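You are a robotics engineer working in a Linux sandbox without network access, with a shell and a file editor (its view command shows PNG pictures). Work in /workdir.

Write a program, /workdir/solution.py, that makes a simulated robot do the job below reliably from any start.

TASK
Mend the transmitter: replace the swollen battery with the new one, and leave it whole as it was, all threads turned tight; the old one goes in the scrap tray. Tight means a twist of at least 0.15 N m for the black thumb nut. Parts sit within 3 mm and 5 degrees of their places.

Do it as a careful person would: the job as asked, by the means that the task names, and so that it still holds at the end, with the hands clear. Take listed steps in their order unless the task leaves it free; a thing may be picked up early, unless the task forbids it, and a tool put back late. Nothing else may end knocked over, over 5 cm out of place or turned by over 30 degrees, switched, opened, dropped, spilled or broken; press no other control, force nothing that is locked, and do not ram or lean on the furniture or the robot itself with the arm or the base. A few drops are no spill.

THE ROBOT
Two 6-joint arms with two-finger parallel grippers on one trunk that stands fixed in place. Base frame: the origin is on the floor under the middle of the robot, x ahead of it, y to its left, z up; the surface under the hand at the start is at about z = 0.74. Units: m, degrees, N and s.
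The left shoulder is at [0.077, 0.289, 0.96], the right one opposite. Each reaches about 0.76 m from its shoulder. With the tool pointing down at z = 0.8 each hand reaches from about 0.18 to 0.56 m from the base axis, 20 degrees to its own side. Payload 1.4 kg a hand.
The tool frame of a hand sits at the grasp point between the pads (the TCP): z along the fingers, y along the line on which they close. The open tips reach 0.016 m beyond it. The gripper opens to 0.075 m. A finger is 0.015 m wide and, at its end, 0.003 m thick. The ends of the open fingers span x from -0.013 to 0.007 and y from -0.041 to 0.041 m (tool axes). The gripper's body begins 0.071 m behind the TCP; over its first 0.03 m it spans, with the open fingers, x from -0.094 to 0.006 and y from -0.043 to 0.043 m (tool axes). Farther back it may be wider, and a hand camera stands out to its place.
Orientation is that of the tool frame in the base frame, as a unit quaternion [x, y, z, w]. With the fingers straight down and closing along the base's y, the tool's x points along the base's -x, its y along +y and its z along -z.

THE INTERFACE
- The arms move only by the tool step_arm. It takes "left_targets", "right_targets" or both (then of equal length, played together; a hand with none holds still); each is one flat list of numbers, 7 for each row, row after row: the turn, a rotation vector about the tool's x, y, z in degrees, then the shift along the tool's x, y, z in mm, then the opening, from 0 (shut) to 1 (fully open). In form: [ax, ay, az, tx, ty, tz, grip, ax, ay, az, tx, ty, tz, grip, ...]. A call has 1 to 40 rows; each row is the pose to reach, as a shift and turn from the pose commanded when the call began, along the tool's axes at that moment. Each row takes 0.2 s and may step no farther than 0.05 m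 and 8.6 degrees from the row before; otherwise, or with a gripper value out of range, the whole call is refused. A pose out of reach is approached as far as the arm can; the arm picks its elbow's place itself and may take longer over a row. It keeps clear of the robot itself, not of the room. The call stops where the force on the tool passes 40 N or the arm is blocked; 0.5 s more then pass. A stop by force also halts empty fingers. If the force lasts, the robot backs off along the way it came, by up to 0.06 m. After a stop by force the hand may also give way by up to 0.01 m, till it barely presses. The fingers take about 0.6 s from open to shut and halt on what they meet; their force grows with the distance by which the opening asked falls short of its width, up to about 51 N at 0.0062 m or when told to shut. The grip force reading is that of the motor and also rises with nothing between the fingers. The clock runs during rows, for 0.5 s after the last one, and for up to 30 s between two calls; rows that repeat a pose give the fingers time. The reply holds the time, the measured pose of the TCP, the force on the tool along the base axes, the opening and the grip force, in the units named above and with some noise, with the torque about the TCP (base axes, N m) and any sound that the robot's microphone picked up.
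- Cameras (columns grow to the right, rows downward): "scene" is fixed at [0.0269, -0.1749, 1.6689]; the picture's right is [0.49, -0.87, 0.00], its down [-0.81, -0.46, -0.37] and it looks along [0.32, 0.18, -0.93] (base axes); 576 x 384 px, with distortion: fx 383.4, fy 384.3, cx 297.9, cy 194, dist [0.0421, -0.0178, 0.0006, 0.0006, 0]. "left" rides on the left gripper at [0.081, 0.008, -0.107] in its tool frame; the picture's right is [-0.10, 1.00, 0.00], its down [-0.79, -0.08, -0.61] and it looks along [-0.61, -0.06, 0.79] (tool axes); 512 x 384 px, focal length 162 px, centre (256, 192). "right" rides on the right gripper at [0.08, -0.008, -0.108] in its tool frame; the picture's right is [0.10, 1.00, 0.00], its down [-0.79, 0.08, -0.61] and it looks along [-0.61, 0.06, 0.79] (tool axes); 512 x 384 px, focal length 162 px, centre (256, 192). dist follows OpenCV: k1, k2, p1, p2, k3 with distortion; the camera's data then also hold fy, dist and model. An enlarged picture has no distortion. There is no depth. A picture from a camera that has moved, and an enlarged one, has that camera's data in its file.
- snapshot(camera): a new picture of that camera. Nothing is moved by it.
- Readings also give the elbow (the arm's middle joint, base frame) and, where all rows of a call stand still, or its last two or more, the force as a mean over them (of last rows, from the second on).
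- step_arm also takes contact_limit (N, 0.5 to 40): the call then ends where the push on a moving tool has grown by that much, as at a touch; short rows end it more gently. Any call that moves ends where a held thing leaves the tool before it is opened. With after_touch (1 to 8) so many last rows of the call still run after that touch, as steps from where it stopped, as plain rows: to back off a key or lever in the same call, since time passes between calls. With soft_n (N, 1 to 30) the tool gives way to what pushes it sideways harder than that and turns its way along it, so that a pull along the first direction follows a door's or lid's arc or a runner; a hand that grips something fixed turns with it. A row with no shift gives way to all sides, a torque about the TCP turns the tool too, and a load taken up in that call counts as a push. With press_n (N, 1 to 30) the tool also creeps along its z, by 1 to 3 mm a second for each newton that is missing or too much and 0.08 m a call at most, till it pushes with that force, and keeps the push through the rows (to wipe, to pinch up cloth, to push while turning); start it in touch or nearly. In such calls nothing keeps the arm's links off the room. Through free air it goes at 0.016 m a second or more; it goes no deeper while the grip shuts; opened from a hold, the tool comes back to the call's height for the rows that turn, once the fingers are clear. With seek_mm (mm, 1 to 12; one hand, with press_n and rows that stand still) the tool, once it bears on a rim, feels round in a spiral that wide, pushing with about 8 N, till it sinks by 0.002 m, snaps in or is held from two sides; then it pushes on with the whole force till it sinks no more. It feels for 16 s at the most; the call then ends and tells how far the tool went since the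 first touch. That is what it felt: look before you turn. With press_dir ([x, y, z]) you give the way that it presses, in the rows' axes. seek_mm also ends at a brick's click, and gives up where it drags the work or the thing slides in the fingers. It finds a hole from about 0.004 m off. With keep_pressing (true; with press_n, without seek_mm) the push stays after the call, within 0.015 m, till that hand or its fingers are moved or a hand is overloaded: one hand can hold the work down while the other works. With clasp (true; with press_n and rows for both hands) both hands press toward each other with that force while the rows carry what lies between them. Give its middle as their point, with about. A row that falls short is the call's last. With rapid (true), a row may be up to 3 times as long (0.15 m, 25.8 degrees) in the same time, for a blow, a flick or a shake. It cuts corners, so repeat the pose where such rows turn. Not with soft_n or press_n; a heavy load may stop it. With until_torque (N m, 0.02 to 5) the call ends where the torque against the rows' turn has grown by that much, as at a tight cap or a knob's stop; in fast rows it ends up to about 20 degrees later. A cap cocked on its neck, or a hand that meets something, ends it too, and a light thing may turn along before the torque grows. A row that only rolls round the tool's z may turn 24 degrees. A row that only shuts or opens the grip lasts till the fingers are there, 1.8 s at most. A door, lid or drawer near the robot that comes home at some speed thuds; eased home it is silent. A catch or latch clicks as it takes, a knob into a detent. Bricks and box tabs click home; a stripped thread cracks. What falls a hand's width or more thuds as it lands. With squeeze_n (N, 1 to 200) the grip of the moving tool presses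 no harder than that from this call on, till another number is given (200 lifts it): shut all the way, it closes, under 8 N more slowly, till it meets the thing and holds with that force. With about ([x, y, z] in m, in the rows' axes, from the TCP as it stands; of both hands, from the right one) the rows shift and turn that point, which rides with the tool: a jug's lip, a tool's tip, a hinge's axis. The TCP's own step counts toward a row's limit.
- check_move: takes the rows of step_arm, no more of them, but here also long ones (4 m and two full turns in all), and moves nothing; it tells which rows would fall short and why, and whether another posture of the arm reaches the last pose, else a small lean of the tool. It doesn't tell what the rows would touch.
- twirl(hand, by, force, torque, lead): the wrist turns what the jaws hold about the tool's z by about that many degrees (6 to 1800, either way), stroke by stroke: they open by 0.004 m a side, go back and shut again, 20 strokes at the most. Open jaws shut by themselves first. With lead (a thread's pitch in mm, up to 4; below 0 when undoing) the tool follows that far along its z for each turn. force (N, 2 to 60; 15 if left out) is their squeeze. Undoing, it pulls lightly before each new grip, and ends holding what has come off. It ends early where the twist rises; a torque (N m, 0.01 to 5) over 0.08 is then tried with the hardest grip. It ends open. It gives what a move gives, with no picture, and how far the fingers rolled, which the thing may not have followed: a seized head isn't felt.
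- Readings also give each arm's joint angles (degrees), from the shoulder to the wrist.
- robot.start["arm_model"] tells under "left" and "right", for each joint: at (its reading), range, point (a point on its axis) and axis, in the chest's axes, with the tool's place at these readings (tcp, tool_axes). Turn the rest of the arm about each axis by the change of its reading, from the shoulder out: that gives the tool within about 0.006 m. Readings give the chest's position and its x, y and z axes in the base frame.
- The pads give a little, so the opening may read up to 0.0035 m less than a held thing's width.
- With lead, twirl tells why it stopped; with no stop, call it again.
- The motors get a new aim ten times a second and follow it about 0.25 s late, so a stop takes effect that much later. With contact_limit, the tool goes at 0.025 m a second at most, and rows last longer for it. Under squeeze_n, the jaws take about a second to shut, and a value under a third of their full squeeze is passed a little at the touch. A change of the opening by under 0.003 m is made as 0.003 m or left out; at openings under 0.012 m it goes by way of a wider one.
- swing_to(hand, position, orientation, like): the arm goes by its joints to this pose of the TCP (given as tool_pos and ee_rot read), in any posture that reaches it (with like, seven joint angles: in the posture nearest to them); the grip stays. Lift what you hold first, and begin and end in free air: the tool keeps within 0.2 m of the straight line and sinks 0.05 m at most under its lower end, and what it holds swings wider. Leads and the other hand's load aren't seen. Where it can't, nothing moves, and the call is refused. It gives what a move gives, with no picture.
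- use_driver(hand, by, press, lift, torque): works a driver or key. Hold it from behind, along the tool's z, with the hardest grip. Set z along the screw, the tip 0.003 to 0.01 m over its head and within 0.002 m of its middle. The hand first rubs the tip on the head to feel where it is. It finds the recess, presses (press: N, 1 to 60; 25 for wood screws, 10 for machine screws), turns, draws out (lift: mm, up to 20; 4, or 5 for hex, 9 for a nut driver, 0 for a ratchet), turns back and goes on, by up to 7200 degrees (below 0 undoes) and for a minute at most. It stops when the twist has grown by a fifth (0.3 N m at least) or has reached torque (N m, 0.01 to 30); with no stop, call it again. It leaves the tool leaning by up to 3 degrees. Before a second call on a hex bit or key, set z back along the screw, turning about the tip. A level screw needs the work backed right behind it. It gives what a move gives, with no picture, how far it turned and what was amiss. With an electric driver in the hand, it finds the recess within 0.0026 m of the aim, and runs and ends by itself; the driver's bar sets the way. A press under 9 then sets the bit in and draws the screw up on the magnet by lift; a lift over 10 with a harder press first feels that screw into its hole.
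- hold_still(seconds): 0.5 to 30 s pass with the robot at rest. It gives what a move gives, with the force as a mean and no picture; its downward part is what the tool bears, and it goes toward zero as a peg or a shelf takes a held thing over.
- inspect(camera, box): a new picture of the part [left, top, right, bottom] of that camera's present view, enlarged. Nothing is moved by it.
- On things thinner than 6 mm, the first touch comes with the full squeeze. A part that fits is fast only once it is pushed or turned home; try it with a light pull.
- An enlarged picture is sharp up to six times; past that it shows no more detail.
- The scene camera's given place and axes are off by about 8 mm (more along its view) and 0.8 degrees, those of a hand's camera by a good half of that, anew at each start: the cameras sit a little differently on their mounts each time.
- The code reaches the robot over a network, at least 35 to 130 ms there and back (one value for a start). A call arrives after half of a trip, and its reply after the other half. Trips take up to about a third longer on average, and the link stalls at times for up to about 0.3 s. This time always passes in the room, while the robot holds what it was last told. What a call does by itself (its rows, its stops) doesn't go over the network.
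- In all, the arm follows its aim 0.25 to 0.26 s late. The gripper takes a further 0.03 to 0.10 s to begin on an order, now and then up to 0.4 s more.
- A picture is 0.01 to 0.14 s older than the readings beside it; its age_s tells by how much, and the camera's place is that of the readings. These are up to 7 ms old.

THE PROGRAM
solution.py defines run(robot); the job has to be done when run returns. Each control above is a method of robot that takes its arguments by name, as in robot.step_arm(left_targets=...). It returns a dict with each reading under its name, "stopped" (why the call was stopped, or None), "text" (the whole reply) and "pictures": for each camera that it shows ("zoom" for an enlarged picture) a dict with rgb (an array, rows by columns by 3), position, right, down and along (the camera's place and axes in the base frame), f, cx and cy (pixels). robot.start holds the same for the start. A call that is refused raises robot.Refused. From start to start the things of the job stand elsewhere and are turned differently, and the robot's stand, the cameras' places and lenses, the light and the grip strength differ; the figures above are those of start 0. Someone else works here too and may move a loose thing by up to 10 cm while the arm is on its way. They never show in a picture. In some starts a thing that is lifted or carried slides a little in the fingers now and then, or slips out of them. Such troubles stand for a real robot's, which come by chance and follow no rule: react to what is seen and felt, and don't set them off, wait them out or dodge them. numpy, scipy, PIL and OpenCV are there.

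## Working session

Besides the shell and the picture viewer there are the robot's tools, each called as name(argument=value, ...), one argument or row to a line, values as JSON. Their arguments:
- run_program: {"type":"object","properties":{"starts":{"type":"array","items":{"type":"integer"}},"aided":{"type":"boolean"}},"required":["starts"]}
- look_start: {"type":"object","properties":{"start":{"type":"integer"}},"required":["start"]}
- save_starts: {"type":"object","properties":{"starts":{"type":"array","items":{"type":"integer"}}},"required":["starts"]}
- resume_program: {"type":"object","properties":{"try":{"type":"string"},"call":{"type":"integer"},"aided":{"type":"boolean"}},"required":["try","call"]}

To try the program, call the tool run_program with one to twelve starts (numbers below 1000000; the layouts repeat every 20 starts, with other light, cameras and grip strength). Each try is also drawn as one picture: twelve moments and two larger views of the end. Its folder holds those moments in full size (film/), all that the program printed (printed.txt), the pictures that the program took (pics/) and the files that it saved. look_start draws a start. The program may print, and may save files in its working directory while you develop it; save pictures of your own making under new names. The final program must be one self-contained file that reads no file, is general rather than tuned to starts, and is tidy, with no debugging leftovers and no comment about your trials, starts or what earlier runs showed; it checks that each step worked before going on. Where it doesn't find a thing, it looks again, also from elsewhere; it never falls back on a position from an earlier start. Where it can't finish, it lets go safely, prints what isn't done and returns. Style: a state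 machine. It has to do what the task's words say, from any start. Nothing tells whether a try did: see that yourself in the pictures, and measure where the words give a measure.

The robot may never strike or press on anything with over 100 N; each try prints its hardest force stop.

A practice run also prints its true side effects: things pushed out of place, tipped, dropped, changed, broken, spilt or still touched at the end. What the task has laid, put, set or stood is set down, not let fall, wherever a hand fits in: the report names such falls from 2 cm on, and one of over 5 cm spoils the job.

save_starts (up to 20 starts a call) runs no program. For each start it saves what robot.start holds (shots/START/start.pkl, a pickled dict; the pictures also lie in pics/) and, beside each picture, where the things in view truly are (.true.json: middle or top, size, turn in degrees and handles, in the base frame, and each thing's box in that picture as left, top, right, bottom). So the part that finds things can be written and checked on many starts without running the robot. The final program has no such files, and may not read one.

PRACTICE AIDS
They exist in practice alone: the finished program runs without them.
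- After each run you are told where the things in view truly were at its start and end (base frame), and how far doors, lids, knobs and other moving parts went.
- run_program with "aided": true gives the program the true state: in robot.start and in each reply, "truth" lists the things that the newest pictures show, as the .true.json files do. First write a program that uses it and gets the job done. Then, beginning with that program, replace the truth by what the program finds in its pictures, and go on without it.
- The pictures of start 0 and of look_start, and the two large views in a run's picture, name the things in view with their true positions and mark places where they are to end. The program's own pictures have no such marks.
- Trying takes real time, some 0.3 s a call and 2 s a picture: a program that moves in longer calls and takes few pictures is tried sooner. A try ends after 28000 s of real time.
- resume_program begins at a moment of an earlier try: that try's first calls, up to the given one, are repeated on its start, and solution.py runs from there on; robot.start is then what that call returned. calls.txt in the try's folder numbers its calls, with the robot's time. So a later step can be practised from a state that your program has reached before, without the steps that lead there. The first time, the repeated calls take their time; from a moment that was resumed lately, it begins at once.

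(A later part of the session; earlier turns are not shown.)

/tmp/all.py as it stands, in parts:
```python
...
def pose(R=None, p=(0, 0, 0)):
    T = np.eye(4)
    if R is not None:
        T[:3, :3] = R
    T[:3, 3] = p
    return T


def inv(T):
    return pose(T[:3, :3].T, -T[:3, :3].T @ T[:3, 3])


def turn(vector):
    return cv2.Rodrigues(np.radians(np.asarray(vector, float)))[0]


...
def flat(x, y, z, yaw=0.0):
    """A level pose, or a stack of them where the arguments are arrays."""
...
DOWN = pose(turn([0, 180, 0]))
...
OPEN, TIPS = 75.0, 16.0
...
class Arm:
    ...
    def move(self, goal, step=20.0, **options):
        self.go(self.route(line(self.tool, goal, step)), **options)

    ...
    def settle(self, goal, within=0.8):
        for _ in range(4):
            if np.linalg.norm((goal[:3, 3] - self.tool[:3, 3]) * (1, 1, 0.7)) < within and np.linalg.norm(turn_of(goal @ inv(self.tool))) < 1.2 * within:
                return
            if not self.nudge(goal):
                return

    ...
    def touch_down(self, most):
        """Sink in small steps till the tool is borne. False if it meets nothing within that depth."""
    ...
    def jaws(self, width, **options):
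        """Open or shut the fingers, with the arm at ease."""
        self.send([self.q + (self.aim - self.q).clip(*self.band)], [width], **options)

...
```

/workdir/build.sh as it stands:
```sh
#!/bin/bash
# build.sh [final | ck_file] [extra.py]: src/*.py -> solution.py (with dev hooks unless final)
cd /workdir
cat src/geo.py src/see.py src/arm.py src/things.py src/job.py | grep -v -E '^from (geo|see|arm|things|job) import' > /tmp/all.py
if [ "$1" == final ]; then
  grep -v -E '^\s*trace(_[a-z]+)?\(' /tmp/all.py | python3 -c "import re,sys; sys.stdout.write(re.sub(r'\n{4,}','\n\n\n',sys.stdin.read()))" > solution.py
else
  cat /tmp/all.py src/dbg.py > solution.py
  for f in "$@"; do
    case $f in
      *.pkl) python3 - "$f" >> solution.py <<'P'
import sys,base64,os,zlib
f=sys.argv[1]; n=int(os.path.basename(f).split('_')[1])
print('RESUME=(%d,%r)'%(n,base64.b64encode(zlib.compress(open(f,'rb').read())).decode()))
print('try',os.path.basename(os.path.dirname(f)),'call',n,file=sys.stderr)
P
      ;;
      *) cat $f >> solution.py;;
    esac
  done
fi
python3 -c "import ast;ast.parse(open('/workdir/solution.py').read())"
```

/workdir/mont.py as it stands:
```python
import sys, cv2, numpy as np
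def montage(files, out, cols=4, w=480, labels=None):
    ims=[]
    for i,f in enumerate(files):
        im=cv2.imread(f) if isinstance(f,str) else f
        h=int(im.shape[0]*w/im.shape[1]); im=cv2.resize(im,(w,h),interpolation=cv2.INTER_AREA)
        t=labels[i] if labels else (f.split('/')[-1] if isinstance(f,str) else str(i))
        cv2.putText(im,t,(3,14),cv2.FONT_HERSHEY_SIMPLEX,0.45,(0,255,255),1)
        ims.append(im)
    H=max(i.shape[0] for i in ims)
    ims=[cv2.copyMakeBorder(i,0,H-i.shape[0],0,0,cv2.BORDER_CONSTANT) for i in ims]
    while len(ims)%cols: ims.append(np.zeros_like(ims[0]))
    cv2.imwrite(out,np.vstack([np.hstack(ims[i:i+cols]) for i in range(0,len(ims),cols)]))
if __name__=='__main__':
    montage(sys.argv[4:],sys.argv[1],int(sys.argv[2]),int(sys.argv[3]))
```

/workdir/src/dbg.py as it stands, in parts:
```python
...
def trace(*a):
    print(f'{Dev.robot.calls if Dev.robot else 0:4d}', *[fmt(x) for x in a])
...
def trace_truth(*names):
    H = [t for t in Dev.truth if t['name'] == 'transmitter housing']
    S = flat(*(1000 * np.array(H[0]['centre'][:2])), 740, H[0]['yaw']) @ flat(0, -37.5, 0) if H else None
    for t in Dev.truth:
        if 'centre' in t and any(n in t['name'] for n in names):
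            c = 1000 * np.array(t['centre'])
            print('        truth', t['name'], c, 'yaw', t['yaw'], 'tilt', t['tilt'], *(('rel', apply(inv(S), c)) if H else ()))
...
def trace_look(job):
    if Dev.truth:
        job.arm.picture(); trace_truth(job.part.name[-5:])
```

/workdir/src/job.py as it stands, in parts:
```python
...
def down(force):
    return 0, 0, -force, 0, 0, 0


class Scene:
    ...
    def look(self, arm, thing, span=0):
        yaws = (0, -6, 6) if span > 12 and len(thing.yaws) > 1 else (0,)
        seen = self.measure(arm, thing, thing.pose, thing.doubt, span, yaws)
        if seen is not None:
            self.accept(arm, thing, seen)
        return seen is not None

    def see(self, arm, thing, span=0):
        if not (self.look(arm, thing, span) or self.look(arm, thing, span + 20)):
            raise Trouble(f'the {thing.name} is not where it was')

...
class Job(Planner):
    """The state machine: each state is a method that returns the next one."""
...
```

```bash
cd /workdir && sed -n 331,600p src/job.py; cat src/dbg.py; cat t/base.py
```

```text
        for _ in range(3):
            goal = self.bench @ inv(body.pose) @ arm.tool
            way = (goal - arm.tool)[:2, 3]
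            arm.move(goal, 7, push=(*(3 * way / np.linalg.norm(way)), 3, 0, 0, 0))
            body.pose = arm.tool @ inv(grip)
            self.see(arm, body, 10)
            if gap(body.pose, self.bench) < 10:
                break
        arm.jaws(body.opening)
        arm.move(arm.tool @ back(45))
        self.see(arm, body, 10)
        return self.lay_out if self.errand()[0] else self.finish

    def lay_out(self):
        self.reserve()
        trace_map(self)
        return self.plan

    def finish(self):
        for arm in self.arms:
            self.use(arm)
        part, to = self.errand()
        print(f'Not done: the {part.name} has not come to the {to}.' if part else 'The battery is changed.')

    # Fetching a part.

    def plan(self):
        self.part, to = self.errand()
        if self.part is None:
            self.bench = self.home
            moved = gap(self.body.pose, self.home) > 30 or abs(yaw_of(inv(self.home) @ self.body.pose)) > 15
            return self.slide if moved else self.finish
        self.arm, self.grip, self.to, self.targets = self.choose(self.part, to)
        return self.approach

    def approach(self):
        arm, part, before = self.arm, self.part, self.part.pose
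        self.use(arm)
        arm.grip = part.opening
        arm.travel(arm.drawn_in((part.pose @ self.grip @ back(part.size[2] + 25))[None])[0], CRUISE)
        thing = self.body if part.place == 'seat' else part
        if not self.look(arm, thing, 30):
            self.search(arm, thing)
            return self.plan
        if gap(before, part.pose) > 25 or arm.spare(part.pose @ self.grip) < 4:
            return self.plan
        if part.place == 'seat' and isinstance(part, Round):
            if isinstance(part, Knob):
                return self.pry if self.to != 'seat' else self.press
            return self.unscrew if self.to != 'seat' else self.screw
        return self.pick

    def reach(self, arm, thing, grip):
        """Lower the open fingers round a thing and shut them on it."""
        host = self.body if thing.place == 'seat' else thing
        arm.move(thing.pose @ grip @ back(thing.size[2] * (thing is not self.body) + 4), 12)
        self.see(arm, host)
        arm.settle(thing.pose @ grip @ back(thing.size[2] * (thing is not self.body) + 4), 1.5)
        if isinstance(thing, Round) and thing.place == 'loose':
            arm.move(thing.pose @ grip @ back(5), 6)
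            arm.touch_down(15)
        else:
            arm.move(thing.pose @ grip, 6)
            arm.settle(thing.pose @ grip, 1.2)
        arm.jaws(0, squeeze_n=thing.squeeze)
        if abs(arm.width - thing.width_in_hand) > 3:
            raise Trouble(f'the fingers have missed the {thing.name}')

    def take(self, T):
        """Note that the fingers hold the part, which is at T."""
        arm, part = self.arm, self.part
        arm.load, arm.held, part.place, part.fast = part, inv(arm.tool) @ T, 'hand', not isinstance(part, Round)

    def pick(self):
        arm, part = self.arm, self.part
        self.reach(arm, part, self.grip)
        self.take(arm.tool @ inv(self.grip) if isinstance(part, Round) and part.place == 'loose' else part.pose)
        if isinstance(part, Round):
            self.see_load(arm, (5, 1, 0.3, 1, 1, 0.1))
        arm.move(raised(arm.tool, part.entry + 6), 4)
        self.see_load(arm)
        return self.carry

    def pry(self):
        """Lever a knob off its stick: the fingertips bear on the plate, so that the housing stays down."""
        arm, knob = self.arm, self.part
        yaw = yaw_of(self.grip @ DOWN)

        def hold(height, tilt=0):
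            return knob.pose @ flat(0, 0, 16.5 + height, yaw) @ pose(turn([0, -tilt, 0])) @ DOWN @ pose(None, (5, 0, 2))

        arm.move(hold(2), 10)
        self.see(arm, self.body)
        arm.settle(hold(0))
        arm.jaws(0, squeeze_n=25)
        if abs(arm.width - knob.width_in_hand) > 3:
            raise Trouble('the fingers have missed the knob')
        for tilt in (7, 12, 18):
            arm.move(hold(0, tilt), push=down(1))
            if 'pop' in arm.reply['text']:
                break
        else:
            raise Trouble('the knob does not come off')
        arm.move(hold(6, tilt / 2))
        self.take(raised(knob.pose, 7))
        arm.move(hold(25, tilt / 2), 10)
        self.see_load(arm, (3, 1, 3, 1, 1, 0.1))
        return self.carry

    def stroke(self, way):
        """The joints for one turn of the hand on the nut, corrected by a look at both ends and the middle."""
        arm, nut, routes = self.arm, self.part, []
        yaws = arm.bearing(nut.pose) + way * STROKE

        def poses(yaws):
            return flat(*nut.pose[:3, 3], yaws) @ grasp(0, 0, 5, 0)

        for k in (12, 6, 0):
            arm.go(arm.route(poses(np.linspace(arm.q[0] + arm.q[5], yaws[k], 8))), learn=0.3, rapid=True)
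            self.see(arm, self.body, 6)
            routes.append(arm.route(poses(yaws)))
        weights = [np.interp(np.arange(13), (0, 6, 12), row) for row in np.eye(3)[::-1]]
        return list(np.einsum('rk,rkj->kj', weights, routes))

    def grip_nut(self, route):
        arm = self.arm
        arm.go(route[::-1][np.abs(np.array(route)[::-1, 5] - arm.q[5]).argmin():], rapid=True)
        arm.jaws(0, squeeze_n=25)
        if abs(arm.width - self.part.width_in_hand) > 3:
            raise Trouble('the fingers have missed the nut')

    def unscrew(self):
        arm, nut = self.arm, self.part
        arm.move(nut.pose @ self.grip @ back(5), 10)
        for count in range(16):
            if count % 5 == 0:
                route = self.stroke(1)
            self.grip_nut(route)
            arm.go(route[1:], rapid=True)
            if count >= 9:
                self.see(arm, self.body, 6)
                low = arm.tool[2, 3]
                arm.move(raised(arm.tool, 6), 3)
                self.see(arm, self.body, 6)
                trace('rise', arm.tool[2, 3] - low)
                if arm.tool[2, 3] - low > 3:
                    self.take(raised(nut.pose, nut.thread + arm.tool[2, 3] - low))
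                    arm.move(raised(arm.tool, 14), 5)
                    self.see_load(arm, (3, 1, 2, 1, 1, 0.1))
                    return self.carry
                arm.go(route[-1:])
            arm.jaws(nut.opening)
        raise Trouble('the nut does not come off')

    # Delivering it.

    def carry(self):
        arm, part = self.arm, self.part
        goals = self.targets
        if self.to == 'table' and part.spot is not None and self.puts(arm, part, 'table', (part.spot, 0), inv(arm.held)) < np.inf:
            goals = part.spot[None], np.zeros(1)
        costs = self.puts(arm, part, self.to, goals, inv(arm.held))
        if costs.min(initial=np.inf) == np.inf:
            raise Trouble(f'the {part.name} cannot be brought to the {self.to} in this grasp')
        self.goal = goals[0][costs.argmin()]
        arm.travel(arm.drawn_in((raised(self.goal, part.lead_in if self.to == 'seat' else 35) @ inv(arm.held))[None])[0], CRUISE)
        return self.insert if self.to == 'seat' else self.set_down

    def set_down(self):
        arm, part = self.arm, self.part
        self.see_load(arm)
        if self.to == 'tray':
            if not self.look(arm, self.tray, 40):
                self.search(arm, self.tray)
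                self.targets = self.goals(arm, part, 'tray')
                return self.carry
            self.goal[:2, 3] = self.tray.pose[:2, 3]
        arm.move(raised(self.goal, 7) @ inv(arm.held), 10)
        if not arm.touch_down(30):
            raise Trouble(f'the {part.name} meets no ground')
        return self.release

    def offset(self, T):
        """The part's pose T in the frame of its seat; a round part may be turned any way."""
        T = inv(self.body.pose @ self.part.seat) @ T
        return T @ flat(0, 0, 0, -yaw_of(T)) if isinstance(self.part, Round) else T

    def above_seat(self, height):
        """The tool's pose that holds the load at that height over its seat."""
        arm = self.arm
        now = arm.tool @ arm.held
        return now @ inv(self.offset(now)) @ flat(0, 0, height) @ inv(arm.held)

    def align(self, height):
        arm, part = self.arm, self.part
        self.see(arm, self.body, 10)
        self.see_load(arm)
        for _ in range(7):
            error = apply(self.offset(arm.tool @ arm.held), part.keys) - part.keys - (0, 0, height)
            trace('align', part.name, self.offset(arm.tool @ arm.held), np.abs(error).max(0))
            if np.linalg.norm(error[:, :2], axis=1).max() < 0.45 and np.abs(error[:, 2]).max() < 1.3:
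                return
            if np.abs(error).max() > 5:
                arm.move(self.above_seat(height), 6, learn=0.3)
            elif not arm.nudge(self.above_seat(height)):
                return
            self.see(arm, self.body)

    def insert(self):
        arm, part = self.arm, self.part
        self.see(arm, self.body, 30)
        self.see_load(arm)
        arm.move(self.above_seat(part.entry + 8), 10, learn=0.3)
        for attempt in range(4):
            self.align(part.entry + 2.5)
            trace_truth(part.name[-5:])
            for height in (part.entry - 5, part.sunk):
                arm.move(self.above_seat(height), 1.5 if height == part.entry - 5 else 3, push=down(2))
                left = self.offset(arm.tool @ arm.held)[2, 3] - height
                trace('sunk', height, left)
                trace_look(self)
                if left > 1.5:
                    break
            else:
                return self.press if isinstance(part, Knob) else self.release
            arm.move(raised(arm.tool, part.entry + 3 - height - left), 4)
        raise Trouble(f'the {part.name} does not go in')

    def release(self):
        arm, part = self.arm, self.part
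        part.pose, arm.load, part.place, part.spot = arm.tool @ arm.held, None, 'loose', None
        arm.jaws(part.opening)
        arm.move(arm.tool @ back(part.size[2] + 12), 10)
        self.review(part)
        return self.plan

    def review(self, part):
        """Look where a part has come to lie, and name its place."""
        arm = self.arm
        host = self.inside(part.pose)
        if host is self.body and part is not self.body.plate:
            relative = inv(self.body.pose) @ part.pose
            self.see(arm, self.body)
            part.pose = self.body.pose @ relative
        self.see(arm, part, 6)
        host = self.inside(part.pose)
        if host is self.body:
            off = self.offset(part.pose)
            trace('review', off)
            trace_truth(part.name[-5:])
            if np.linalg.norm(off[:2, 3]) < 2.5 and off[2, 3] < part.sunk + 2 and np.linalg.norm(turn_of(off)) < 3:
                part.place, part.pose = 'seat', self.body.pose @ part.seat
        elif host is self.tray:
            part.place = 'tray'

    def screw(self):
        raise SystemExit

    def press(self):
        raise SystemExit

    def recover(self):
        raise SystemExit
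import io, base64, traceback, pickle, time
np.set_printoptions(precision=1, suppress=True, linewidth=220)
RESUME = None
class Dev:
    robot = None; n = 0; truth = []; logs = []
def fmt(x):
    if isinstance(x, np.ndarray) and x.shape == (4, 4): return f'[{x[0,3]:.1f} {x[1,3]:.1f} {x[2,3]:.1f} y{yaw_of(x):.1f} t{min(tilt_of(x),180-tilt_of(x)):.1f}]'
    if isinstance(x, (float, np.floating)): return f'{x:.2f}'
    return str(x)
def trace(*a):
    print(f'{Dev.robot.calls if Dev.robot else 0:4d}', *[fmt(x) for x in a])
def trace_move(a):
    r = a.reply
    print(f'{Dev.robot.calls:4d}     . {a.side[0]} t{r["time_s"]:.0f}', fmt(a.tool), 'F', np.array(r[a.side + '_ft_force']), 'Mz', r[a.side + '_wrist_torque'][2], f'w{a.width:.1f}', 'lead', np.array2string(a.aim - a.q, precision=2))
def overlay(view, shape, T, covers, text=''):
    k = 1 if view.size[0] > 600 else 1.5
    im = cv2.resize(view.rgb, None, fx=k, fy=k, interpolation=cv2.INTER_CUBIC)[..., ::-1].copy()
    seen = shape.seen_from(inv(T)[:3, 3])
    i, uv, n = edges_in(view, seen, T, covers)
    if len(i):
        off, st = match(view, uv, n, seen.contrasts[i], 3)
        for p, o, s in zip(uv, off, st):
            cv2.circle(im, tuple(np.round(((p + 0.5) * k - 0.5) * 8).astype(int)), 9, (0, 255, 0) if abs(o) < 1.3 and s > 3 else (0, 0, 255), -1, cv2.LINE_AA, 3)
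    cv2.putText(im, text, (5, im.shape[0] - 8), 0, 0.7, (0, 255, 255), 2)
    return im
def trace_fit(arm, name, view, shape, guess, T, covers, quality):
    d = inv(guess) @ T
    trace('   fit', name, f'q={quality:.2f}', 'd', d[:3, 3], turn_of(d), 'at', arm.eye @ T, 'lean', turn_of(arm.lean), f'lift {arm.lift:.1f}')
    tag = f'fit_{Dev.robot.calls:04d}_{name.replace(" ", "")}'
    cv2.imwrite(tag + '.jpg', overlay(view, shape, T, covers, f'{name} {quality:.2f}'))
    Dev.logs.append(dict(call=Dev.robot.calls, name=name, rgb=cv2.imencode('.png', view.rgb)[1], f=view.f, centre=view.centre, guess=guess, T=T, covers=covers, quality=quality, tool=arm.tool, mount=arm.mount))
def trace_truth(*names):
    H = [t for t in Dev.truth if t['name'] == 'transmitter housing']
    S = flat(*(1000 * np.array(H[0]['centre'][:2])), 740, H[0]['yaw']) @ flat(0, -37.5, 0) if H else None
    for t in Dev.truth:
        if 'centre' in t and any(n in t['name'] for n in names):
            c = 1000 * np.array(t['centre'])
            print('        truth', t['name'], c, 'yaw', t['yaw'], 'tilt', t['tilt'], *(('rel', apply(inv(S), c)) if H else ()))
class Proxy:
    def __init__(self, r): self.r = r; self.start = r.start; self.Refused = r.Refused; self.calls = 0; self.t = 0
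    def __getattr__(self, name):
        f = getattr(self.r, name)
        def g(**k):
            self.calls += 1; out = f(**k); self.t = out.get('time_s', self.t)
            if out.get('truth'): Dev.truth = out['truth']
            extra = [l for l in out['text'].split('\n') if l and not l.startswith(('left_', 'right_', 'chest', 'time', 'left joints', 'right joints', 'stops so'))]
            if extra and name not in ('snapshot', 'inspect'): print(f'{self.calls:4d}  ##', name, extra)
            return out
        return g
def trace_state(job, state):
    robot = Dev.robot
    print(f'{robot.calls:4d} == {state.__name__} t={robot.t:.0f} cpu={time.process_time():.0f}', getattr(job.part, 'name', ''), job.to)
    class P(pickle.Pickler):
        def persistent_id(self, o):
            if o is robot: return 'robot'
            if isinstance(o, type) and globals().get(o.__name__) is o: return o.__name__
    for a in job.arms: a.reply = {k: v for k, v in a.reply.items() if k not in ('pictures', 'truth')}
    with open(f'ck_{robot.calls:04d}_{state.__name__}.pkl', 'wb') as f: P(f).dump((job, state.__name__))
    if STOP and STOP(job, state.__name__): raise SystemExit
STOP = None
def run(robot):
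    Dev.robot = p = Proxy(robot); Dev.truth = robot.start.get('truth') or []
    try:
        if RESUME:
            class U(pickle.Unpickler):
                def persistent_load(self, k): return p if k == 'robot' else globals()[k]
            p.calls = RESUME[0]
            job, name = U(io.BytesIO(zlib.decompress(base64.b64decode(RESUME[1])))).load()
            job.run(getattr(job, START or name))
        else:
            job = Job(p); job.run(job.prepare)
    except SystemExit: print('STOPPED')
    except Exception: print(traceback.format_exc())
    finally:
        pickle.dump(Dev.logs, open('log.pkl', 'wb'))
        print(' ' * 1500)
import zlib
START = None
def trace_survey(job, views):
    for t in (job.body, job.tray, job.body.new): trace('FOUND', t.name, t.pose)
    pickle.dump([(a.side, a.true(read) @ a.mount, cv2.imencode('.png', v.rgb)[1], a.covers()) for a, read, v in views], open('survey.pkl', 'wb'))
    cv2.imwrite('map.png', draw_map(job))
def draw_map(job, k=4):
    top = job.top
    im = np.zeros(top.bare.shape + (3,), np.uint8) + 60
    im[top.to_edge > 0] = (150, 110, 80); im[top.bare] = (220, 160, 110); im[top.white] = (200, 200, 200); im[top.to_tall == 0] = (200, 100, 220)
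    im = cv2.resize(im[::-1, ::-1].copy(), None, fx=k, fy=k, interpolation=cv2.INTER_NEAREST)
    px = lambda P: np.c_[(805 - P[:, 1]) * k / 10, (995 - P[:, 0]) * k / 10].round().astype(np.int32)
    for t in (job.body, job.tray, *job.body.parts):
        for T, c in ((t.pose if t.place in ('loose', 'tray') else None, (0, 0, 0)), (t.spot, (0, 255, 255))):
            if T is not None: cv2.polylines(im, [px(apply(T, t.corners()[:4]))], True, c)
    return im
def trace_map(job): cv2.imwrite(f'map_{Dev.robot.calls:04d}.png', draw_map(job))
def trace_look(job):
    if Dev.truth:
        job.arm.picture(); trace_truth(job.part.name[-5:])
import sys; sys.path.insert(0,'/workdir/src')
import builtins
src=''.join(l for f in ('geo','see','arm','things','job','dbg') if __import__('os').path.exists(f'/workdir/src/{f}.py') for l in open(f'/workdir/src/{f}.py') if not l.startswith(('from geo ','from see ','from arm ','from things ')))
exec(compile(src,'all','exec'))
def sheet(ims,cols,w,path='/workdir/m.png'):
    ims=[cv2.resize(i,(w,w*3//4),interpolation=cv2.INTER_AREA) for i in ims]
    while len(ims)%cols: ims.append(ims[0]*0)
    cv2.imwrite(path,np.vstack([np.hstack(ims[i:i+cols]) for i in range(0,len(ims),cols)]))
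def logged(e):
    v=View.__new__(View); v.rgb=cv2.imdecode(e['rgb'],1); v.f=e['f']; v.centre=e['centre']; v.size=np.array(v.rgb.shape[1::-1]); v.blurs={}
    return v
import json,glob
def things(k):
    out={}
    for f in sorted(glob.glob(f'/workdir/shots/{k%20}/pics/*.true.json')):
        d=json.load(open(f)); d=d if isinstance(d,list) else d.get('things',d)
        for t in d: out.setdefault(t['name'],t)
    return out
def true_pose(k,name):
    d=things(k).get(name)
    return d and flat(d['centre'][0]*1000,d['centre'][1]*1000,740,d['yaw'])
```

View /workdir/runs/015_start18/film.png

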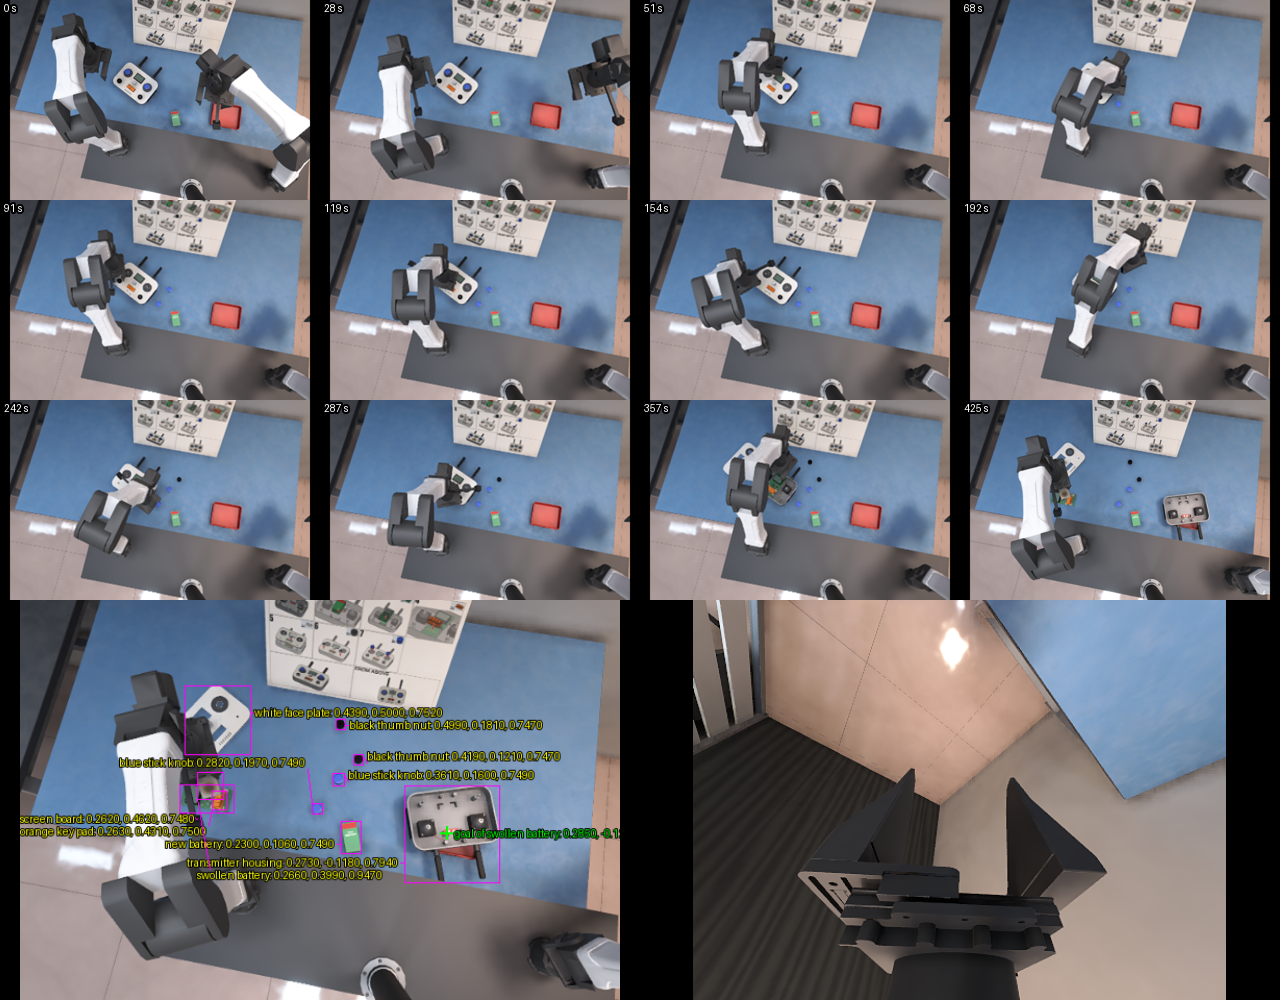

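```bash
cd /workdir && ls runs/015_start18 | tr '\n' ' ' | head -c 3000; echo; grep -n "==" runs/015_start18/printed.txt | tail -40; awk '$1>=244' runs/015_start18/printed.txt | cut -c1-200 | head -60
```

```text
calls.txt ck_0000_prepare.pkl ck_0025_approach.pkl ck_0025_lay_out.pkl ck_0025_plan.pkl ck_0027_pry.pkl ck_0038_carry.pkl ck_0039_set_down.pkl ck_0043_release.pkl ck_0046_approach.pkl ck_0046_plan.pkl ck_0048_pry.pkl ck_0058_carry.pkl ck_0059_set_down.pkl ck_0063_release.pkl ck_0066_approach.pkl ck_0066_plan.pkl ck_0068_unscrew.pkl ck_0125_carry.pkl ck_0127_set_down.pkl ck_0132_release.pkl ck_0135_approach.pkl ck_0135_plan.pkl ck_0137_unscrew.pkl ck_0194_carry.pkl ck_0196_set_down.pkl ck_0201_release.pkl ck_0204_approach.pkl ck_0204_plan.pkl ck_0206_pick.pkl ck_0217_carry.pkl ck_0218_set_down.pkl ck_0224_release.pkl ck_0227_approach.pkl ck_0227_plan.pkl ck_0229_pick.pkl ck_0235_carry.pkl ck_0236_set_down.pkl ck_0241_release.pkl ck_0244_approach.pkl ck_0244_plan.pkl ck_0246_pick.pkl ck_0253_carry.pkl ck_0254_set_down.pkl ck_0273_recover.pkl film film.png fit_0004_transmitter.jpg fit_0007_transmitter.jpg fit_0010_scraptray.jpg fit_0011_newbattery.jpg fit_0018_scraptray.jpg fit_0021_transmitter.jpg fit_0022_scraptray.jpg fit_0025_transmitter.jpg fit_0027_transmitter.jpg fit_0029_transmitter.jpg fit_0038_stickknob.jpg fit_0040_stickknob.jpg fit_0046_stickknob.jpg fit_0048_transmitter.jpg fit_0050_transmitter.jpg fit_0058_stickknob.jpg fit_0060_stickknob.jpg fit_0066_stickknob.jpg fit_0068_transmitter.jpg fit_0071_transmitter.jpg fit_0073_transmitter.jpg fit_0075_transmitter.jpg fit_0097_transmitter.jpg fit_0099_transmitter.jpg fit_0101_transmitter.jpg fit_0121_transmitter.jpg fit_0123_transmitter.jpg fit_0125_thumbnut.jpg fit_0128_thumbnut.jpg fit_0135_thumbnut.jpg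 fit_0137_transmitter.jpg fit_0140_transmitter.jpg fit_0142_transmitter.jpg fit_0144_transmitter.jpg fit_0166_transmitter.jpg fit_0168_transmitter.jpg fit_0170_transmitter.jpg fit_0190_transmitter.jpg fit_0192_transmitter.jpg fit_0194_thumbnut.jpg fit_0197_thumbnut.jpg fit_0204_thumbnut.jpg fit_0206_transmitter.jpg fit_0208_transmitter.jpg fit_0217_faceplate.jpg fit_0219_faceplate.jpg fit_0227_faceplate.jpg fit_0229_transmitter.jpg fit_0231_transmitter.jpg fit_0235_screenboard.jpg fit_0237_screenboard.jpg fit_0244_screenboard.jpg fit_0246_transmitter.jpg fit_0248_transmitter.jpg fit_0253_swollenbattery.jpg fit_0255_swollenbattery.jpg fit_0256_scraptray.jpg fit_0260_scraptray.jpg fit_0263_scraptray.jpg fit_0266_scraptray.jpg log.pkl map.png map_0025.png pics printed.txt solution.py survey.pkl 
31:  27 == pry t=41 cpu=6 stick knob table
44:  38 == carry t=51 cpu=6 stick knob table
46:  39 == set_down t=55 cpu=6 stick knob table
51:  43 == release t=58 cpu=6 stick knob table
55:  46 == plan t=60 cpu=6 stick knob table
57:  46 == approach t=60 cpu=7 stick knob table
60:  48 == pry t=63 cpu=7 stick knob table
72:  58 == carry t=72 cpu=7 stick knob table
74:  59 == set_down t=75 cpu=7 stick knob table
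79:  63 == release t=78 cpu=7 stick knob table
83:  66 == plan t=80 cpu=7 stick knob table
85:  66 == approach t=80 cpu=7 thumb nut table
88:  68 == unscrew t=84 cpu=7 thumb nut table
147: 125 == carry t=183 cpu=8 thumb nut table
150: 127 == set_down t=196 cpu=8 thumb nut table
156: 132 == release t=200 cpu=8 thumb nut table
160: 135 == plan t=202 cpu=8 thumb nut table
162: 135 == approach t=202 cpu=8 thumb nut table
165: 137 == unscrew t=205 cpu=9 thumb nut table
224: 194 == carry t=305 cpu=9 thumb nut table
227: 196 == set_down t=316 cpu=9 thumb nut table
233: 201 == release t=320 cpu=9 thumb nut table
237: 204 == plan t=322 cpu=9 thumb nut table
239: 204 == approach t=322 cpu=10 face plate table
242: 206 == pick t=327 cpu=10 face plate table
254: 217 == carry t=339 cpu=10 face plate table
256: 218 == set_down t=344 cpu=10 face plate table
263: 224 == release t=349 cpu=10 face plate table
267: 227 == plan t=351 cpu=10 face plate table
269: 227 == approach t=351 cpu=10 screen board table
272: 229 == pick t=356 cpu=10 screen board table
279: 235 == carry t=362 cpu=10 screen board table
281: 236 == set_down t=369 cpu=10 screen board table
287: 241 == release t=373 cpu=11 screen board table
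291: 244 == plan t=375 cpu=11 screen board table
293: 244 == approach t=375 cpu=11 swollen battery tray
296: 246 == pick t=382 cpu=11 swollen battery tray
304: 253 == carry t=389 cpu=11 swollen battery tray
306: 254 == set_down t=397 cpu=11 swollen battery tray
327: 273 == recover t=425 cpu=13 swollen battery tray
 244    fit screen board q=0.98 d [ 0.4 -0.6  0.4] [ 0.1  0.2 -0.1] at [262.1 458.4 741.5 y0.0 t0.1] lean [ 0.1 -1.2 -0. ] lift 1.0
 244 == plan t=375 cpu=11 screen board table
 244 plan swollen battery tray 9.91 left [-0.0 -0.0 21.0 y-90.0 t0.0] tray
 244 == approach t=375 cpu=11 swollen battery tray
 245     . l t382 [350.7 325.0 811.4 y154.3 t0.6] F [1.2 0.8 1.1] Mz 0.0 w52.4 lead [ 0.03  0.59  0.84 -0.95  0.13 -0.54]
 246    fit transmitter q=0.92 d [ 1.3  0.6 -1.3] [ 0.2  0.1 -0.3] at [350.3 322.7 738.7 y-116.3 t0.2] lean [ 0.2 -1.3 -0. ] lift -0.4
 246 == pick t=382 cpu=11 swollen battery tray
 247     . l t383 [349.4 321.8 788.5 y154.0 t0.1] F [0.1 0.1 1.1] Mz 0.02 w52.4 lead [ 0.01  0.72  0.35 -0.49 -0.39 -0.46]
 248    fit transmitter q=0.89 d [ 0.6 -0.  -0.2] [-0.1  0.  -0. ] at [349.8 322.2 739.8 y-116.4 t0.1] lean [ 0.3 -1.1 -0. ] lift 0.9
 249     . l t385 [348.5 323.7 767.0 y153.9 t0.4] F [0.1 0.4 1.6] Mz 0.03 w52.4 lead [-0.15  0.89  0.14 -0.44  0.29 -0.24]
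 250     . l t386 [350.1 322.0 766.0 y153.8 t0.5] F [-0.7 -0.3  1.1] Mz 0.03 w52.4 lead [-0.07  0.54  0.09 -0.42 -0.44 -0.13]
 251     . l t388 [351.2 321.5 765.5 y153.9 t0.8] F [0.1 2.  1.9] Mz 0.01 w35.6 lead [-0.09  0.52  0.04 -0.05 -0.25 -0.19]
 252     . l t389 [349.1 320.9 774.4 y153.8 t0.6] F [-0.6  0.5 -4.6] Mz -0.04 w35.6 lead [-0.04 -1.6  -0.92  1.16 -0.08 -0.02]
 253    fit swollen battery q=0.80 d [-0.2  0.7  0.4] [2.1 0.1 0.2] at [348.5 321.3 754.3 y-116.3 t1.9] lean [ 0.1 -1.2 -0. ] lift 1.1
 253 == carry t=389 cpu=11 swollen battery tray
 254     . l t397 [304.9 -111.2 802.7 y15.8 t4.4] F [ 4.9  0.7 -1. ] Mz -0.17 w35.6 lead [-1.78  0.54  0.81  0.65 -2.1   0.96]
 254 == set_down t=397 cpu=11 swollen battery tray
 255    fit swollen battery q=0.80 d [ 0.   1.2 -0.7] [ 6.1 -0.1 -0.3] at [306.2 -111.3 782.0 y105.4 t3.2] lean [ 0.1 -1.2 -0. ] lift 1.1
 256    fit scrap tray q=0.10 d [ 37.9 -12.8   0.3] [ 0.9 -0.1  3.3] at [296.3 -76.8 735.4 y94.1 t2.3] lean [ 0.1 -1.2 -0. ] lift 1.1
 258  ## step_arm ['heard: pop']
 258     . l t405 [331.4 173.5 1017.8 y154.7 t9.9] F [ 2.  -1.  -0.3] Mz 0.01 w35.6 lead [ 0.21 -0.86  0.02  0.66  0.37  0.73]
 260    fit scrap tray q=0.27 d [ 23.2 -23.9   2.7] [-1.7  2.9 63.1] at [700.8 -33.0 742.7 y63.1 t3.2] lean [ 0.1 -1.2 -0. ] lift 1.1
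 260    fit scrap tray q=0.28 d [ 25.9 -20.8  -2.7] [-2.1  3.4 63. ] at [673.3 -13.8 762.2 y63.0 t3.7] lean [ 0.1 -1.2 -0. ] lift 1.1
 260    fit scrap tray q=0.00 d [0. 0. 0.] [0. 0. 0.] at [707.7 -25.1 715.1 y-0.0 t0.0] lean [ 0.1 -1.2 -0. ] lift 1.1
 261     . l t409 [348.8 374.8 1019.5 y-164.7 t10.0] F [ 0.4  0.9 -1.6] Mz -0.01 w35.6 lead [ 0.35 -0.52 -0.91  0.4  -0.32 -0.04]
 263    fit scrap tray q=0.00 d [0. 0. 0.] [0. 0. 0.] at [736.8 460.3 740.0 y-0.0 t0.0] lean [ 0.1 -1.2 -0. ] lift 1.1
 263    fit scrap tray q=0.00 d [0. 0. 0.] [0. 0. 0.] at [703.0 453.0 765.0 y-0.0 t0.0] lean [ 0.1 -1.2 -0. ] lift 1.1
 263    fit scrap tray q=0.00 d [0. 0. 0.] [0. 0. 0.] at [770.6 467.6 715.0 y-0.0 t0.0] lean [ 0.1 -1.2 -0. ] lift 1.1
 264     . l t413 [231.1 546.0 1017.1 y-125.1 t9.5] F [-0.2 -1.4 -1.6] Mz -0.05 w35.6 lead [ 0.23  0.2  -0.7   0.38  0.03 -0.14]
 266    fit scrap tray q=0.03 d [20.9 24.1 -0.4] [  0.4  -0.4 125.4] at [488.2 880.4 739.6 y125.4 t0.4] lean [ 0.1 -1.2 -0. ] lift 1.1
 266    fit scrap tray q=0.05 d [25.7 21.9 -1. ] [-0.2  0.  32.7] at [472.3 851.2 763.9 y32.7 t0.2] lean [ 0.1 -1.2 -0. ] lift 1.1
 266    fit scrap tray q=0.00 d [0. 0. 0.] [0. 0. 0.] at [488.0 883.3 715.1 y-0.0 t0.0] lean [ 0.1 -1.2 -0. ] lift 1.1
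 267     . l t416 [266.1 396.6 959.2 y-154.9 t10.0] F [ 1.1  1.2 -0.3] Mz 0.02 w35.6 lead [-0.38 -0.52  0.07 -0.17 -0.15  0.06]
 268     . r t419 [330.6 -172.8 1019.3 y-154.9 t9.7] F [-1.7 -1.  -1.3] Mz -0.02 w75.0 lead [ 0.08  0.59 -0.56  0.21  0.24  0.44]
 270     . r t422 [354.2 -378.5 1019.6 y165.7 t10.5] F [ 0.4  0.1 -0.5] Mz 0.04 w75.0 lead [-0.32  0.07 -0.03  0.21  0.12 -0.18]
 272     . r t425 [232.2 -546.2 1020.7 y125.0 t9.9] F [ 0.5 -1.4  1. ] Mz 0.04 w75.0 lead [-0.22 -0.86  0.87  0.08 -0.3  -0.4 ]
set_down: the scrap tray is nowhere to be seen
 273 == recover t=425 cpu=13 swollen battery tray
STOPPED
```

```bash
cd /workdir && python3 mont.py m.png 2 700 runs/015_start18/fit_0246_transmitter.jpg runs/015_start18/fit_0248_transmitter.jpg runs/015_start18/fit_0253_swollenbattery.jpg runs/015_start18/fit_0255_swollenbattery.jpg; awk '$1>=240' runs/015_start13/printed.txt | cut -c1-200 | head -50; ls runs/015_start13/ck* | tail -8
```

```text
 240     . l t376 [325.2 170.3 810.6 y177.7 t0.3] F [ 1.  -0.5  0.9] Mz 0.0 w52.3 lead [-0.3   0.57  0.69 -0.41  0.24  0.27]
 241    fit transmitter q=0.95 d [-2.2 -0.3  5.2] [ 0.3 -1.5  0. ] at [323.4 173.4 745.2 y-92.3 t1.5] lean [ 3.2 -4.   0.1] lift 4.6
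 241 == pick t=376 cpu=10 swollen battery tray
 242     . l t377 [322.7 173.7 788.0 y177.7 t0.3] F [-0.1  0.2  0.6] Mz 0.02 w52.3 lead [ 0.25  0.66  0.25 -0.04 -0.41 -0.38]
 243    fit transmitter q=0.92 d [-0.6  0.6 -0.2] [-0.5  0.1  0.3] at [323.7 175.7 739.8 y-92.0 t0.5] lean [ 4.5 -3.2  0. ] lift -0.8
 244     . l t378 [323.6 175.2 787.1 y177.7 t0.7] F [-0.6  0.  -0.1] Mz 0.04 w52.3 lead [ 0.08  0.25  0.28 -0.28 -0.32  0.07]
 245     . l t379 [322.7 176.6 766.0 y178.2 t0.2] F [-1.1 -1.3  0.6] Mz 0.01 w52.3 lead [ 0.    0.64  0.14 -0.25 -0.4   0.17]
 246     . l t381 [323.8 175.2 765.5 y178.2 t0.3] F [0.7 0.1 0.1] Mz 0.01 w52.3 lead [ 0.11  0.46  0.09 -0.24 -0.41 -0.22]
 247     . l t382 [323.8 175.3 765.1 y178.2 t0.4] F [ 0.3 -1.6  0.7] Mz -0.02 w35.5 lead [-0.05  0.45 -0.02 -0.05 -0.19 -0.07]
 248     . l t383 [321.6 175.9 772.6 y178.1 t0.2] F [-1.1  0.4 -4.4] Mz -0.01 w35.5 lead [ 0.03 -1.58 -1.06  1.18 -0.25 -0.01]
 249    fit swollen battery q=0.79 d [0.1 0.5 0.8] [2.2 0.3 0.2] at [322.2 176.1 753.3 y-91.9 t1.9] lean [ 4.5 -3.6  0. ] lift -0.6
 249 == carry t=383 cpu=10 swollen battery tray
 250     . l t388 [278.4 -48.4 793.5 y-135.2 t1.4] F [ 0.  -0.3 -2. ] Mz 0.04 w35.5 lead [-0.19  0.16 -0.12 -0.15 -0.93  0.38]
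 250 == set_down t=388 cpu=10 swollen battery tray
 251    fit swollen battery q=0.79 d [ 0.   0.2 -0.1] [ 0.2 -0.1 -0. ] at [278.5 -48.0 774.1 y-45.2 t1.1] lean [ 4.5 -3.6  0. ] lift -0.6
 252    fit scrap tray q=0.13 d [14.7 10.7 -1.2] [-0.1  0.5  1.9] at [269.7 -37.9 737.1 y94.7 t1.7] lean [ 4.5 -3.6  0. ] lift -0.6
 254     . l t393 [330.4 173.3 1014.1 y155.1 t8.6] F [ 0.1 -0.2 -4.4] Mz 0.0 w35.5 lead [ 0.16 -1.3  -1.27  0.27 -0.46 -0.31]
 256    fit scrap tray q=0.01 d [ 37.9 -18.    0.5] [-0.1  0.  77.1] at [708.8 -25.0 740.5 y77.1 t0.1] lean [ 4.5 -3.6  0. ] lift -0.6
 256    fit scrap tray q=0.01 d [ 26.3 -15.3  -0.4] [ 0.2 -0.1 70.8] at [667.9 -6.5 764.2 y70.8 t0.2] lean [ 4.5 -3.6  0. ] lift -0.6
 256    fit scrap tray q=0.05 d [ 20.1 -20.8   0.3] [ 0.1  0.7 64. ] at [720.4 -43.6 715.7 y64.0 t0.6] lean [ 4.5 -3.6  0. ] lift -0.6
 257     . l t397 [350.0 377.5 1016.9 y-164.8 t8.9] F [ 0.3 -0.1 -3.5] Mz 0.02 w35.5 lead [ 0.1  -1.49 -0.37 -0.18 -0.47 -0.35]
 259    fit scrap tray q=0.00 d [30.2 13.  -0. ] [  0.   -0.  105.2] at [757.9 471.2 740.0 y105.2 t0.0] lean [ 4.5 -3.6  0. ] lift -0.6
 259    fit scrap tray q=0.01 d [ 31.6 -17.1   0.2] [ -0.    0.1 176.2] at [726.6 434.4 765.0 y176.2 t0.1] lean [ 4.5 -3.6  0. ] lift -0.6
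 259    fit scrap tray q=0.01 d [21.8  8.7  0.1] [  0.1  -0.  113.3] at [782.2 473.8 715.4 y113.3 t0.1] lean [ 4.5 -3.6  0. ] lift -0.6
 260     . l t401 [230.7 542.9 1016.1 y-125.1 t9.2] F [-0.2 -0.8 -4.1] Mz 0.02 w35.5 lead [ 0.14 -0.52 -0.69 -0.1  -0.41 -0.14]
 262    fit scrap tray q=0.00 d [22.3 27.2 -0.1] [ -0.4   0.1 145.6] at [499.8 879.1 739.9 y145.6 t0.3] lean [ 4.5 -3.6  0. ] lift -0.6
 262    fit scrap tray q=0.01 d [20.5 32.9 -0.1] [  0.3  -0.  142.9] at [476.7 858.2 764.6 y142.9 t0.2] lean [ 4.5 -3.6  0. ] lift -0.6
 262    fit scrap tray q=0.00 d [27.8 22.5 -0.4] [ -0.3   0.2 134.2] at [526.7 900.9 714.9 y134.2 t0.3] lean [ 4.5 -3.6  0. ] lift -0.6
 263     . l t404 [265.4 395.6 955.1 y-155.3 t8.9] F [ 0.2  0.9 -2.1] Mz -0.07 w35.5 lead [-0.6  -1.02 -0.5  -0.15  0.09  0.47]
 264     . r t408 [332.2 -174.4 1017.0 y-155.8 t9.4] F [-1.7 -1.3 -1.6] Mz -0.01 w74.9 lead [ 0.35  0.26 -0.72  0.42  0.02  0.26]
 266    fit scrap tray q=0.96 d [ 6.7  7.6 -2.1] [-2.6  1.6 92. ] at [260.6 -45.7 737.9 y92.0 t2.7] lean [-0.4  3.7 -0. ] lift -2.4
 266 == carry t=408 cpu=14 swollen battery tray
 267     . l t413 [259.3 -42.9 795.9 y-150.1 t1.7] F [-0.5 -0.3 -2.3] Mz 0.01 w35.5 lead [-0.21  0.19  0.08 -0.43 -1.04  0.29]
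 267 == set_down t=413 cpu=14 swollen battery tray
 268    fit swollen battery q=0.78 d [ 0.1  0.  -0. ] [ 0.2 -0.  -0. ] at [259.5 -42.6 776.4 y-60.1 t1.0] lean [ 4.5 -3.6  0. ] lift -0.6
 269    fit scrap tray q=0.03 d [-23.   -0.6  -1.6] [ 0.5  1.1 -4.6] at [262.0 -68.7 737.4 y87.4 t3.7] lean [ 4.5 -3.6  0. ] lift -0.6
 271     . r t417 [267.7 -397.7 959.7 y155.9 t10.0] F [ 2.6 -0.1  2. ] Mz -0.01 w74.9 lead [-0.2  -0.51  0.31 -0.3   0.28 -0.49]
 272     . l t421 [330.1 173.5 1012.9 y155.3 t8.6] F [-0.7  0.2 -4.3] Mz 0.0 w35.5 lead [ 0.19 -1.2  -1.67  0.55 -0.58 -0.48]
 274    fit scrap tray q=0.00 d [28.1 -9.6  0. ] [ 0.  -0.  71.3] at [697.4 -13.7 740.0 y71.3 t0.1] lean [ 4.5 -3.6  0. ] lift -0.6
 274    fit scrap tray q=0.03 d [ 22.9 -21.4  -0.3] [ 0.  -0.  54.6] at [662.9 -10.0 764.2 y54.6 t0.0] lean [ 4.5 -3.6  0. ] lift -0.6
 274    fit scrap tray q=0.00 d [  7.  -15.8  -0.9] [ 0.   0.1 62.9] at [705.6 -35.5 714.6 y62.9 t0.1] lean [ 4.5 -3.6  0. ] lift -0.6
 275     . l t425 [348.8 378.4 1017.7 y-165.0 t9.1] F [ 1.1  0.3 -3.9] Mz 0.01 w35.5 lead [-0.11 -1.12 -0.62 -0.06 -0.4   0.08]
 277    fit scrap tray q=0.00 d [27.3 12.1 -0.3] [ -0.1   0.  104.6] at [758.5 471.2 739.7 y104.6 t0.1] lean [ 4.5 -3.6  0. ] lift -0.6
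 277    fit scrap tray q=0.01 d [ 32.9 -16.1   0. ] [ 0.  -0.  99.4] at [731.1 436.3 764.8 y99.4 t0.0] lean [ 4.5 -3.6  0. ] lift -0.6
 277    fit scrap tray q=0.01 d [30.4 11.3  0.9] [ 0.1 -0.1 96.1] at [794.7 477.3 716.0 y96.1 t0.1] lean [ 4.5 -3.6  0. ] lift -0.6
 278     . l t429 [232.5 543.8 1019.3 y-124.4 t9.8] F [ 0.1 -1.5 -5.1] Mz 0.02 w35.5 lead [ 0.21 -0.43 -0.96 -0.27 -0.37 -0.42]
 280    fit scrap tray q=0.00 d [21.5 14.8 -1.1] [ -0.    0.1 140.4] at [503.9 881.6 738.9 y140.4 t0.1] lean [ 4.5 -3.6  0. ] lift -0.6
 280    fit scrap tray q=0.01 d [25.1 28.5  1. ] [ -0.7   0.1 143.3] at [485.9 867.7 765.8 y143.3 t0.5] lean [ 4.5 -3.6  0. ] lift -0.6
 280    fit scrap tray q=0.01 d [10.5 25.9  0.3] [  0.2  -0.1 145.8] at [514.4 920.3 715.5 y145.8 t0.2] lean [ 4.5 -3.6  0. ] lift -0.6
 281     . l t432 [267.0 395.7 956.3 y-155.0 t9.2] F [ 1.4  1.1 -3.6] Mz -0.03 w35.5 lead [-0.56 -0.99 -0.29 -0.17  0.19  0.07]
runs/015_start13/ck_0249_carry.pkl
runs/015_start13/ck_0250_set_down.pkl
runs/015_start13/ck_0266_carry.pkl
runs/015_start13/ck_0267_set_down.pkl
runs/015_start13/ck_0284_carry.pkl
runs/015_start13/ck_0285_set_down.pkl
runs/015_start13/ck_0302_carry.pkl
runs/015_start13/ck_0303_recover.pkl
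```

View /workdir/m.png

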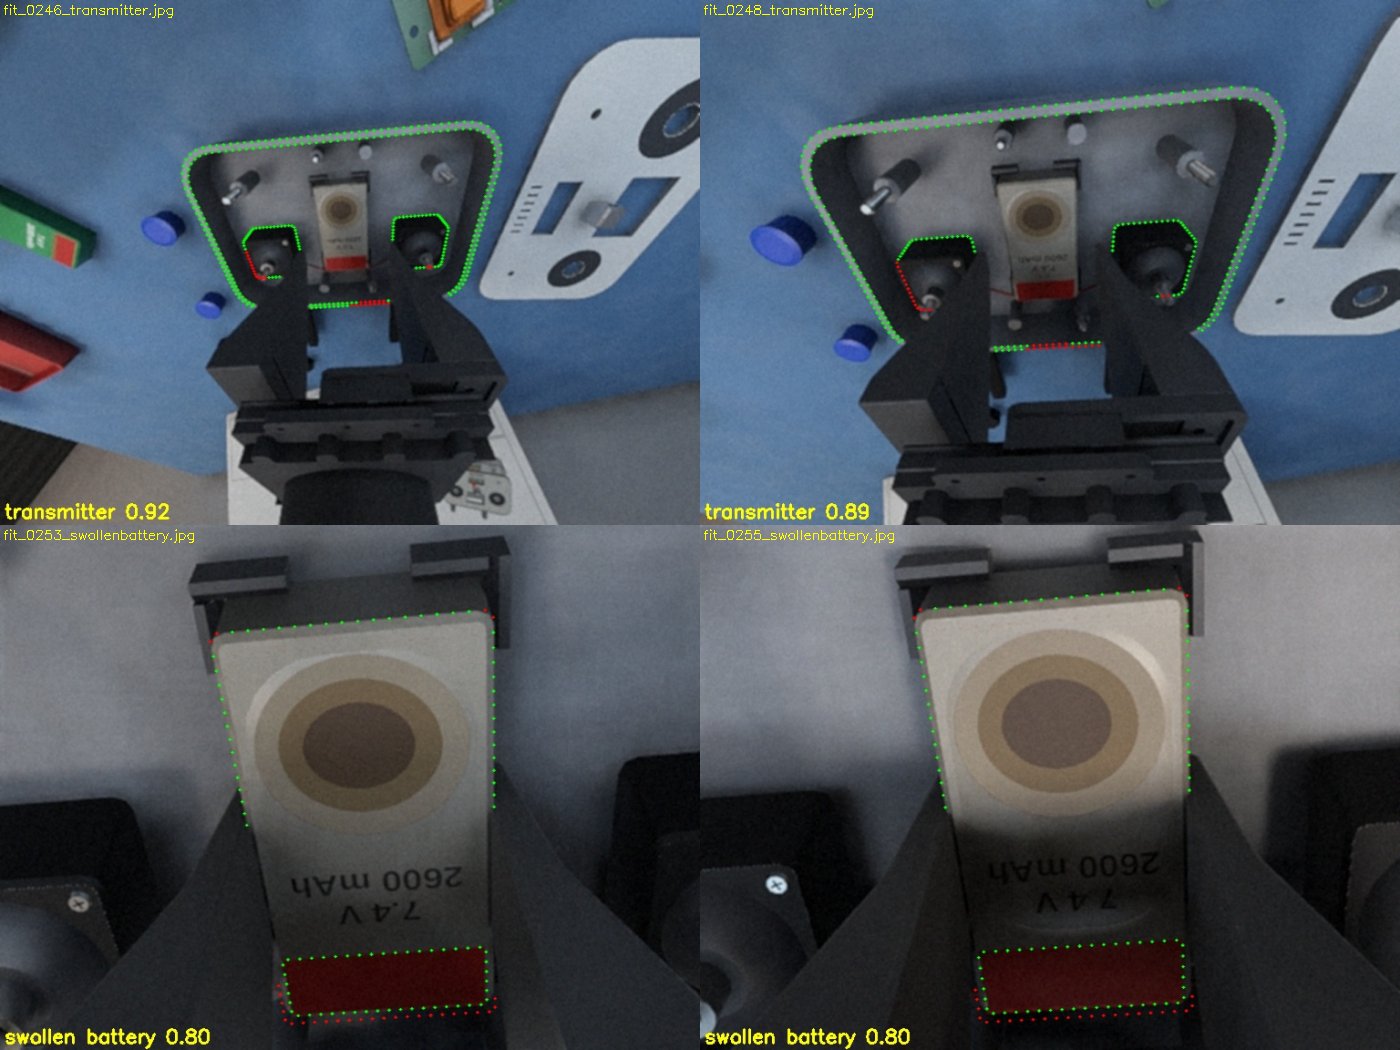

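```bash
cd /workdir && mkdir -p x && cat > x/bat1.py <<'E'
def pick(self):
    arm, part = self.arm, self.part
    def hold(h, tilt=0):
        return part.pose @ flat(0, 0, h, 90) @ pose(None, (-6.5, 0, 0)) @ pose(turn([0, -tilt, 0])) @ DOWN @ pose(None, (-6.5, 0, -TIPS))
    arm.move(hold(22), 12)
    self.see(arm, self.body)
    arm.settle(hold(22), 1.5)
    arm.move(hold(5), 6)
    arm.settle(hold(5), 1.2)
    trace('touch', arm.touch_down(12), (inv(part.pose) @ arm.tool)[2, 3] - 16)
    h = (inv(part.pose) @ arm.tool)[2, 3] - 16
    arm.jaws(0, squeeze_n=15)
    trace_look(self)
    for tilt in (3, 6, 9, 12, 15, 18):
        arm.move(hold(h, tilt), push=down(5))
        self.see(arm, self.body)
        trace_truth('swollen', 'housing')
        if 'pop' in arm.reply['text']: break
    arm.move(hold(h + 12, 0), 4)
    self.look(arm, self.body)
    trace_truth('swollen', 'housing')
    raise SystemExit
Job.pick = pick
E
./build.sh runs/015_start18/ck_0246_pick.pkl x/bat1.py
```

```text
try 015_start18 call 246
```

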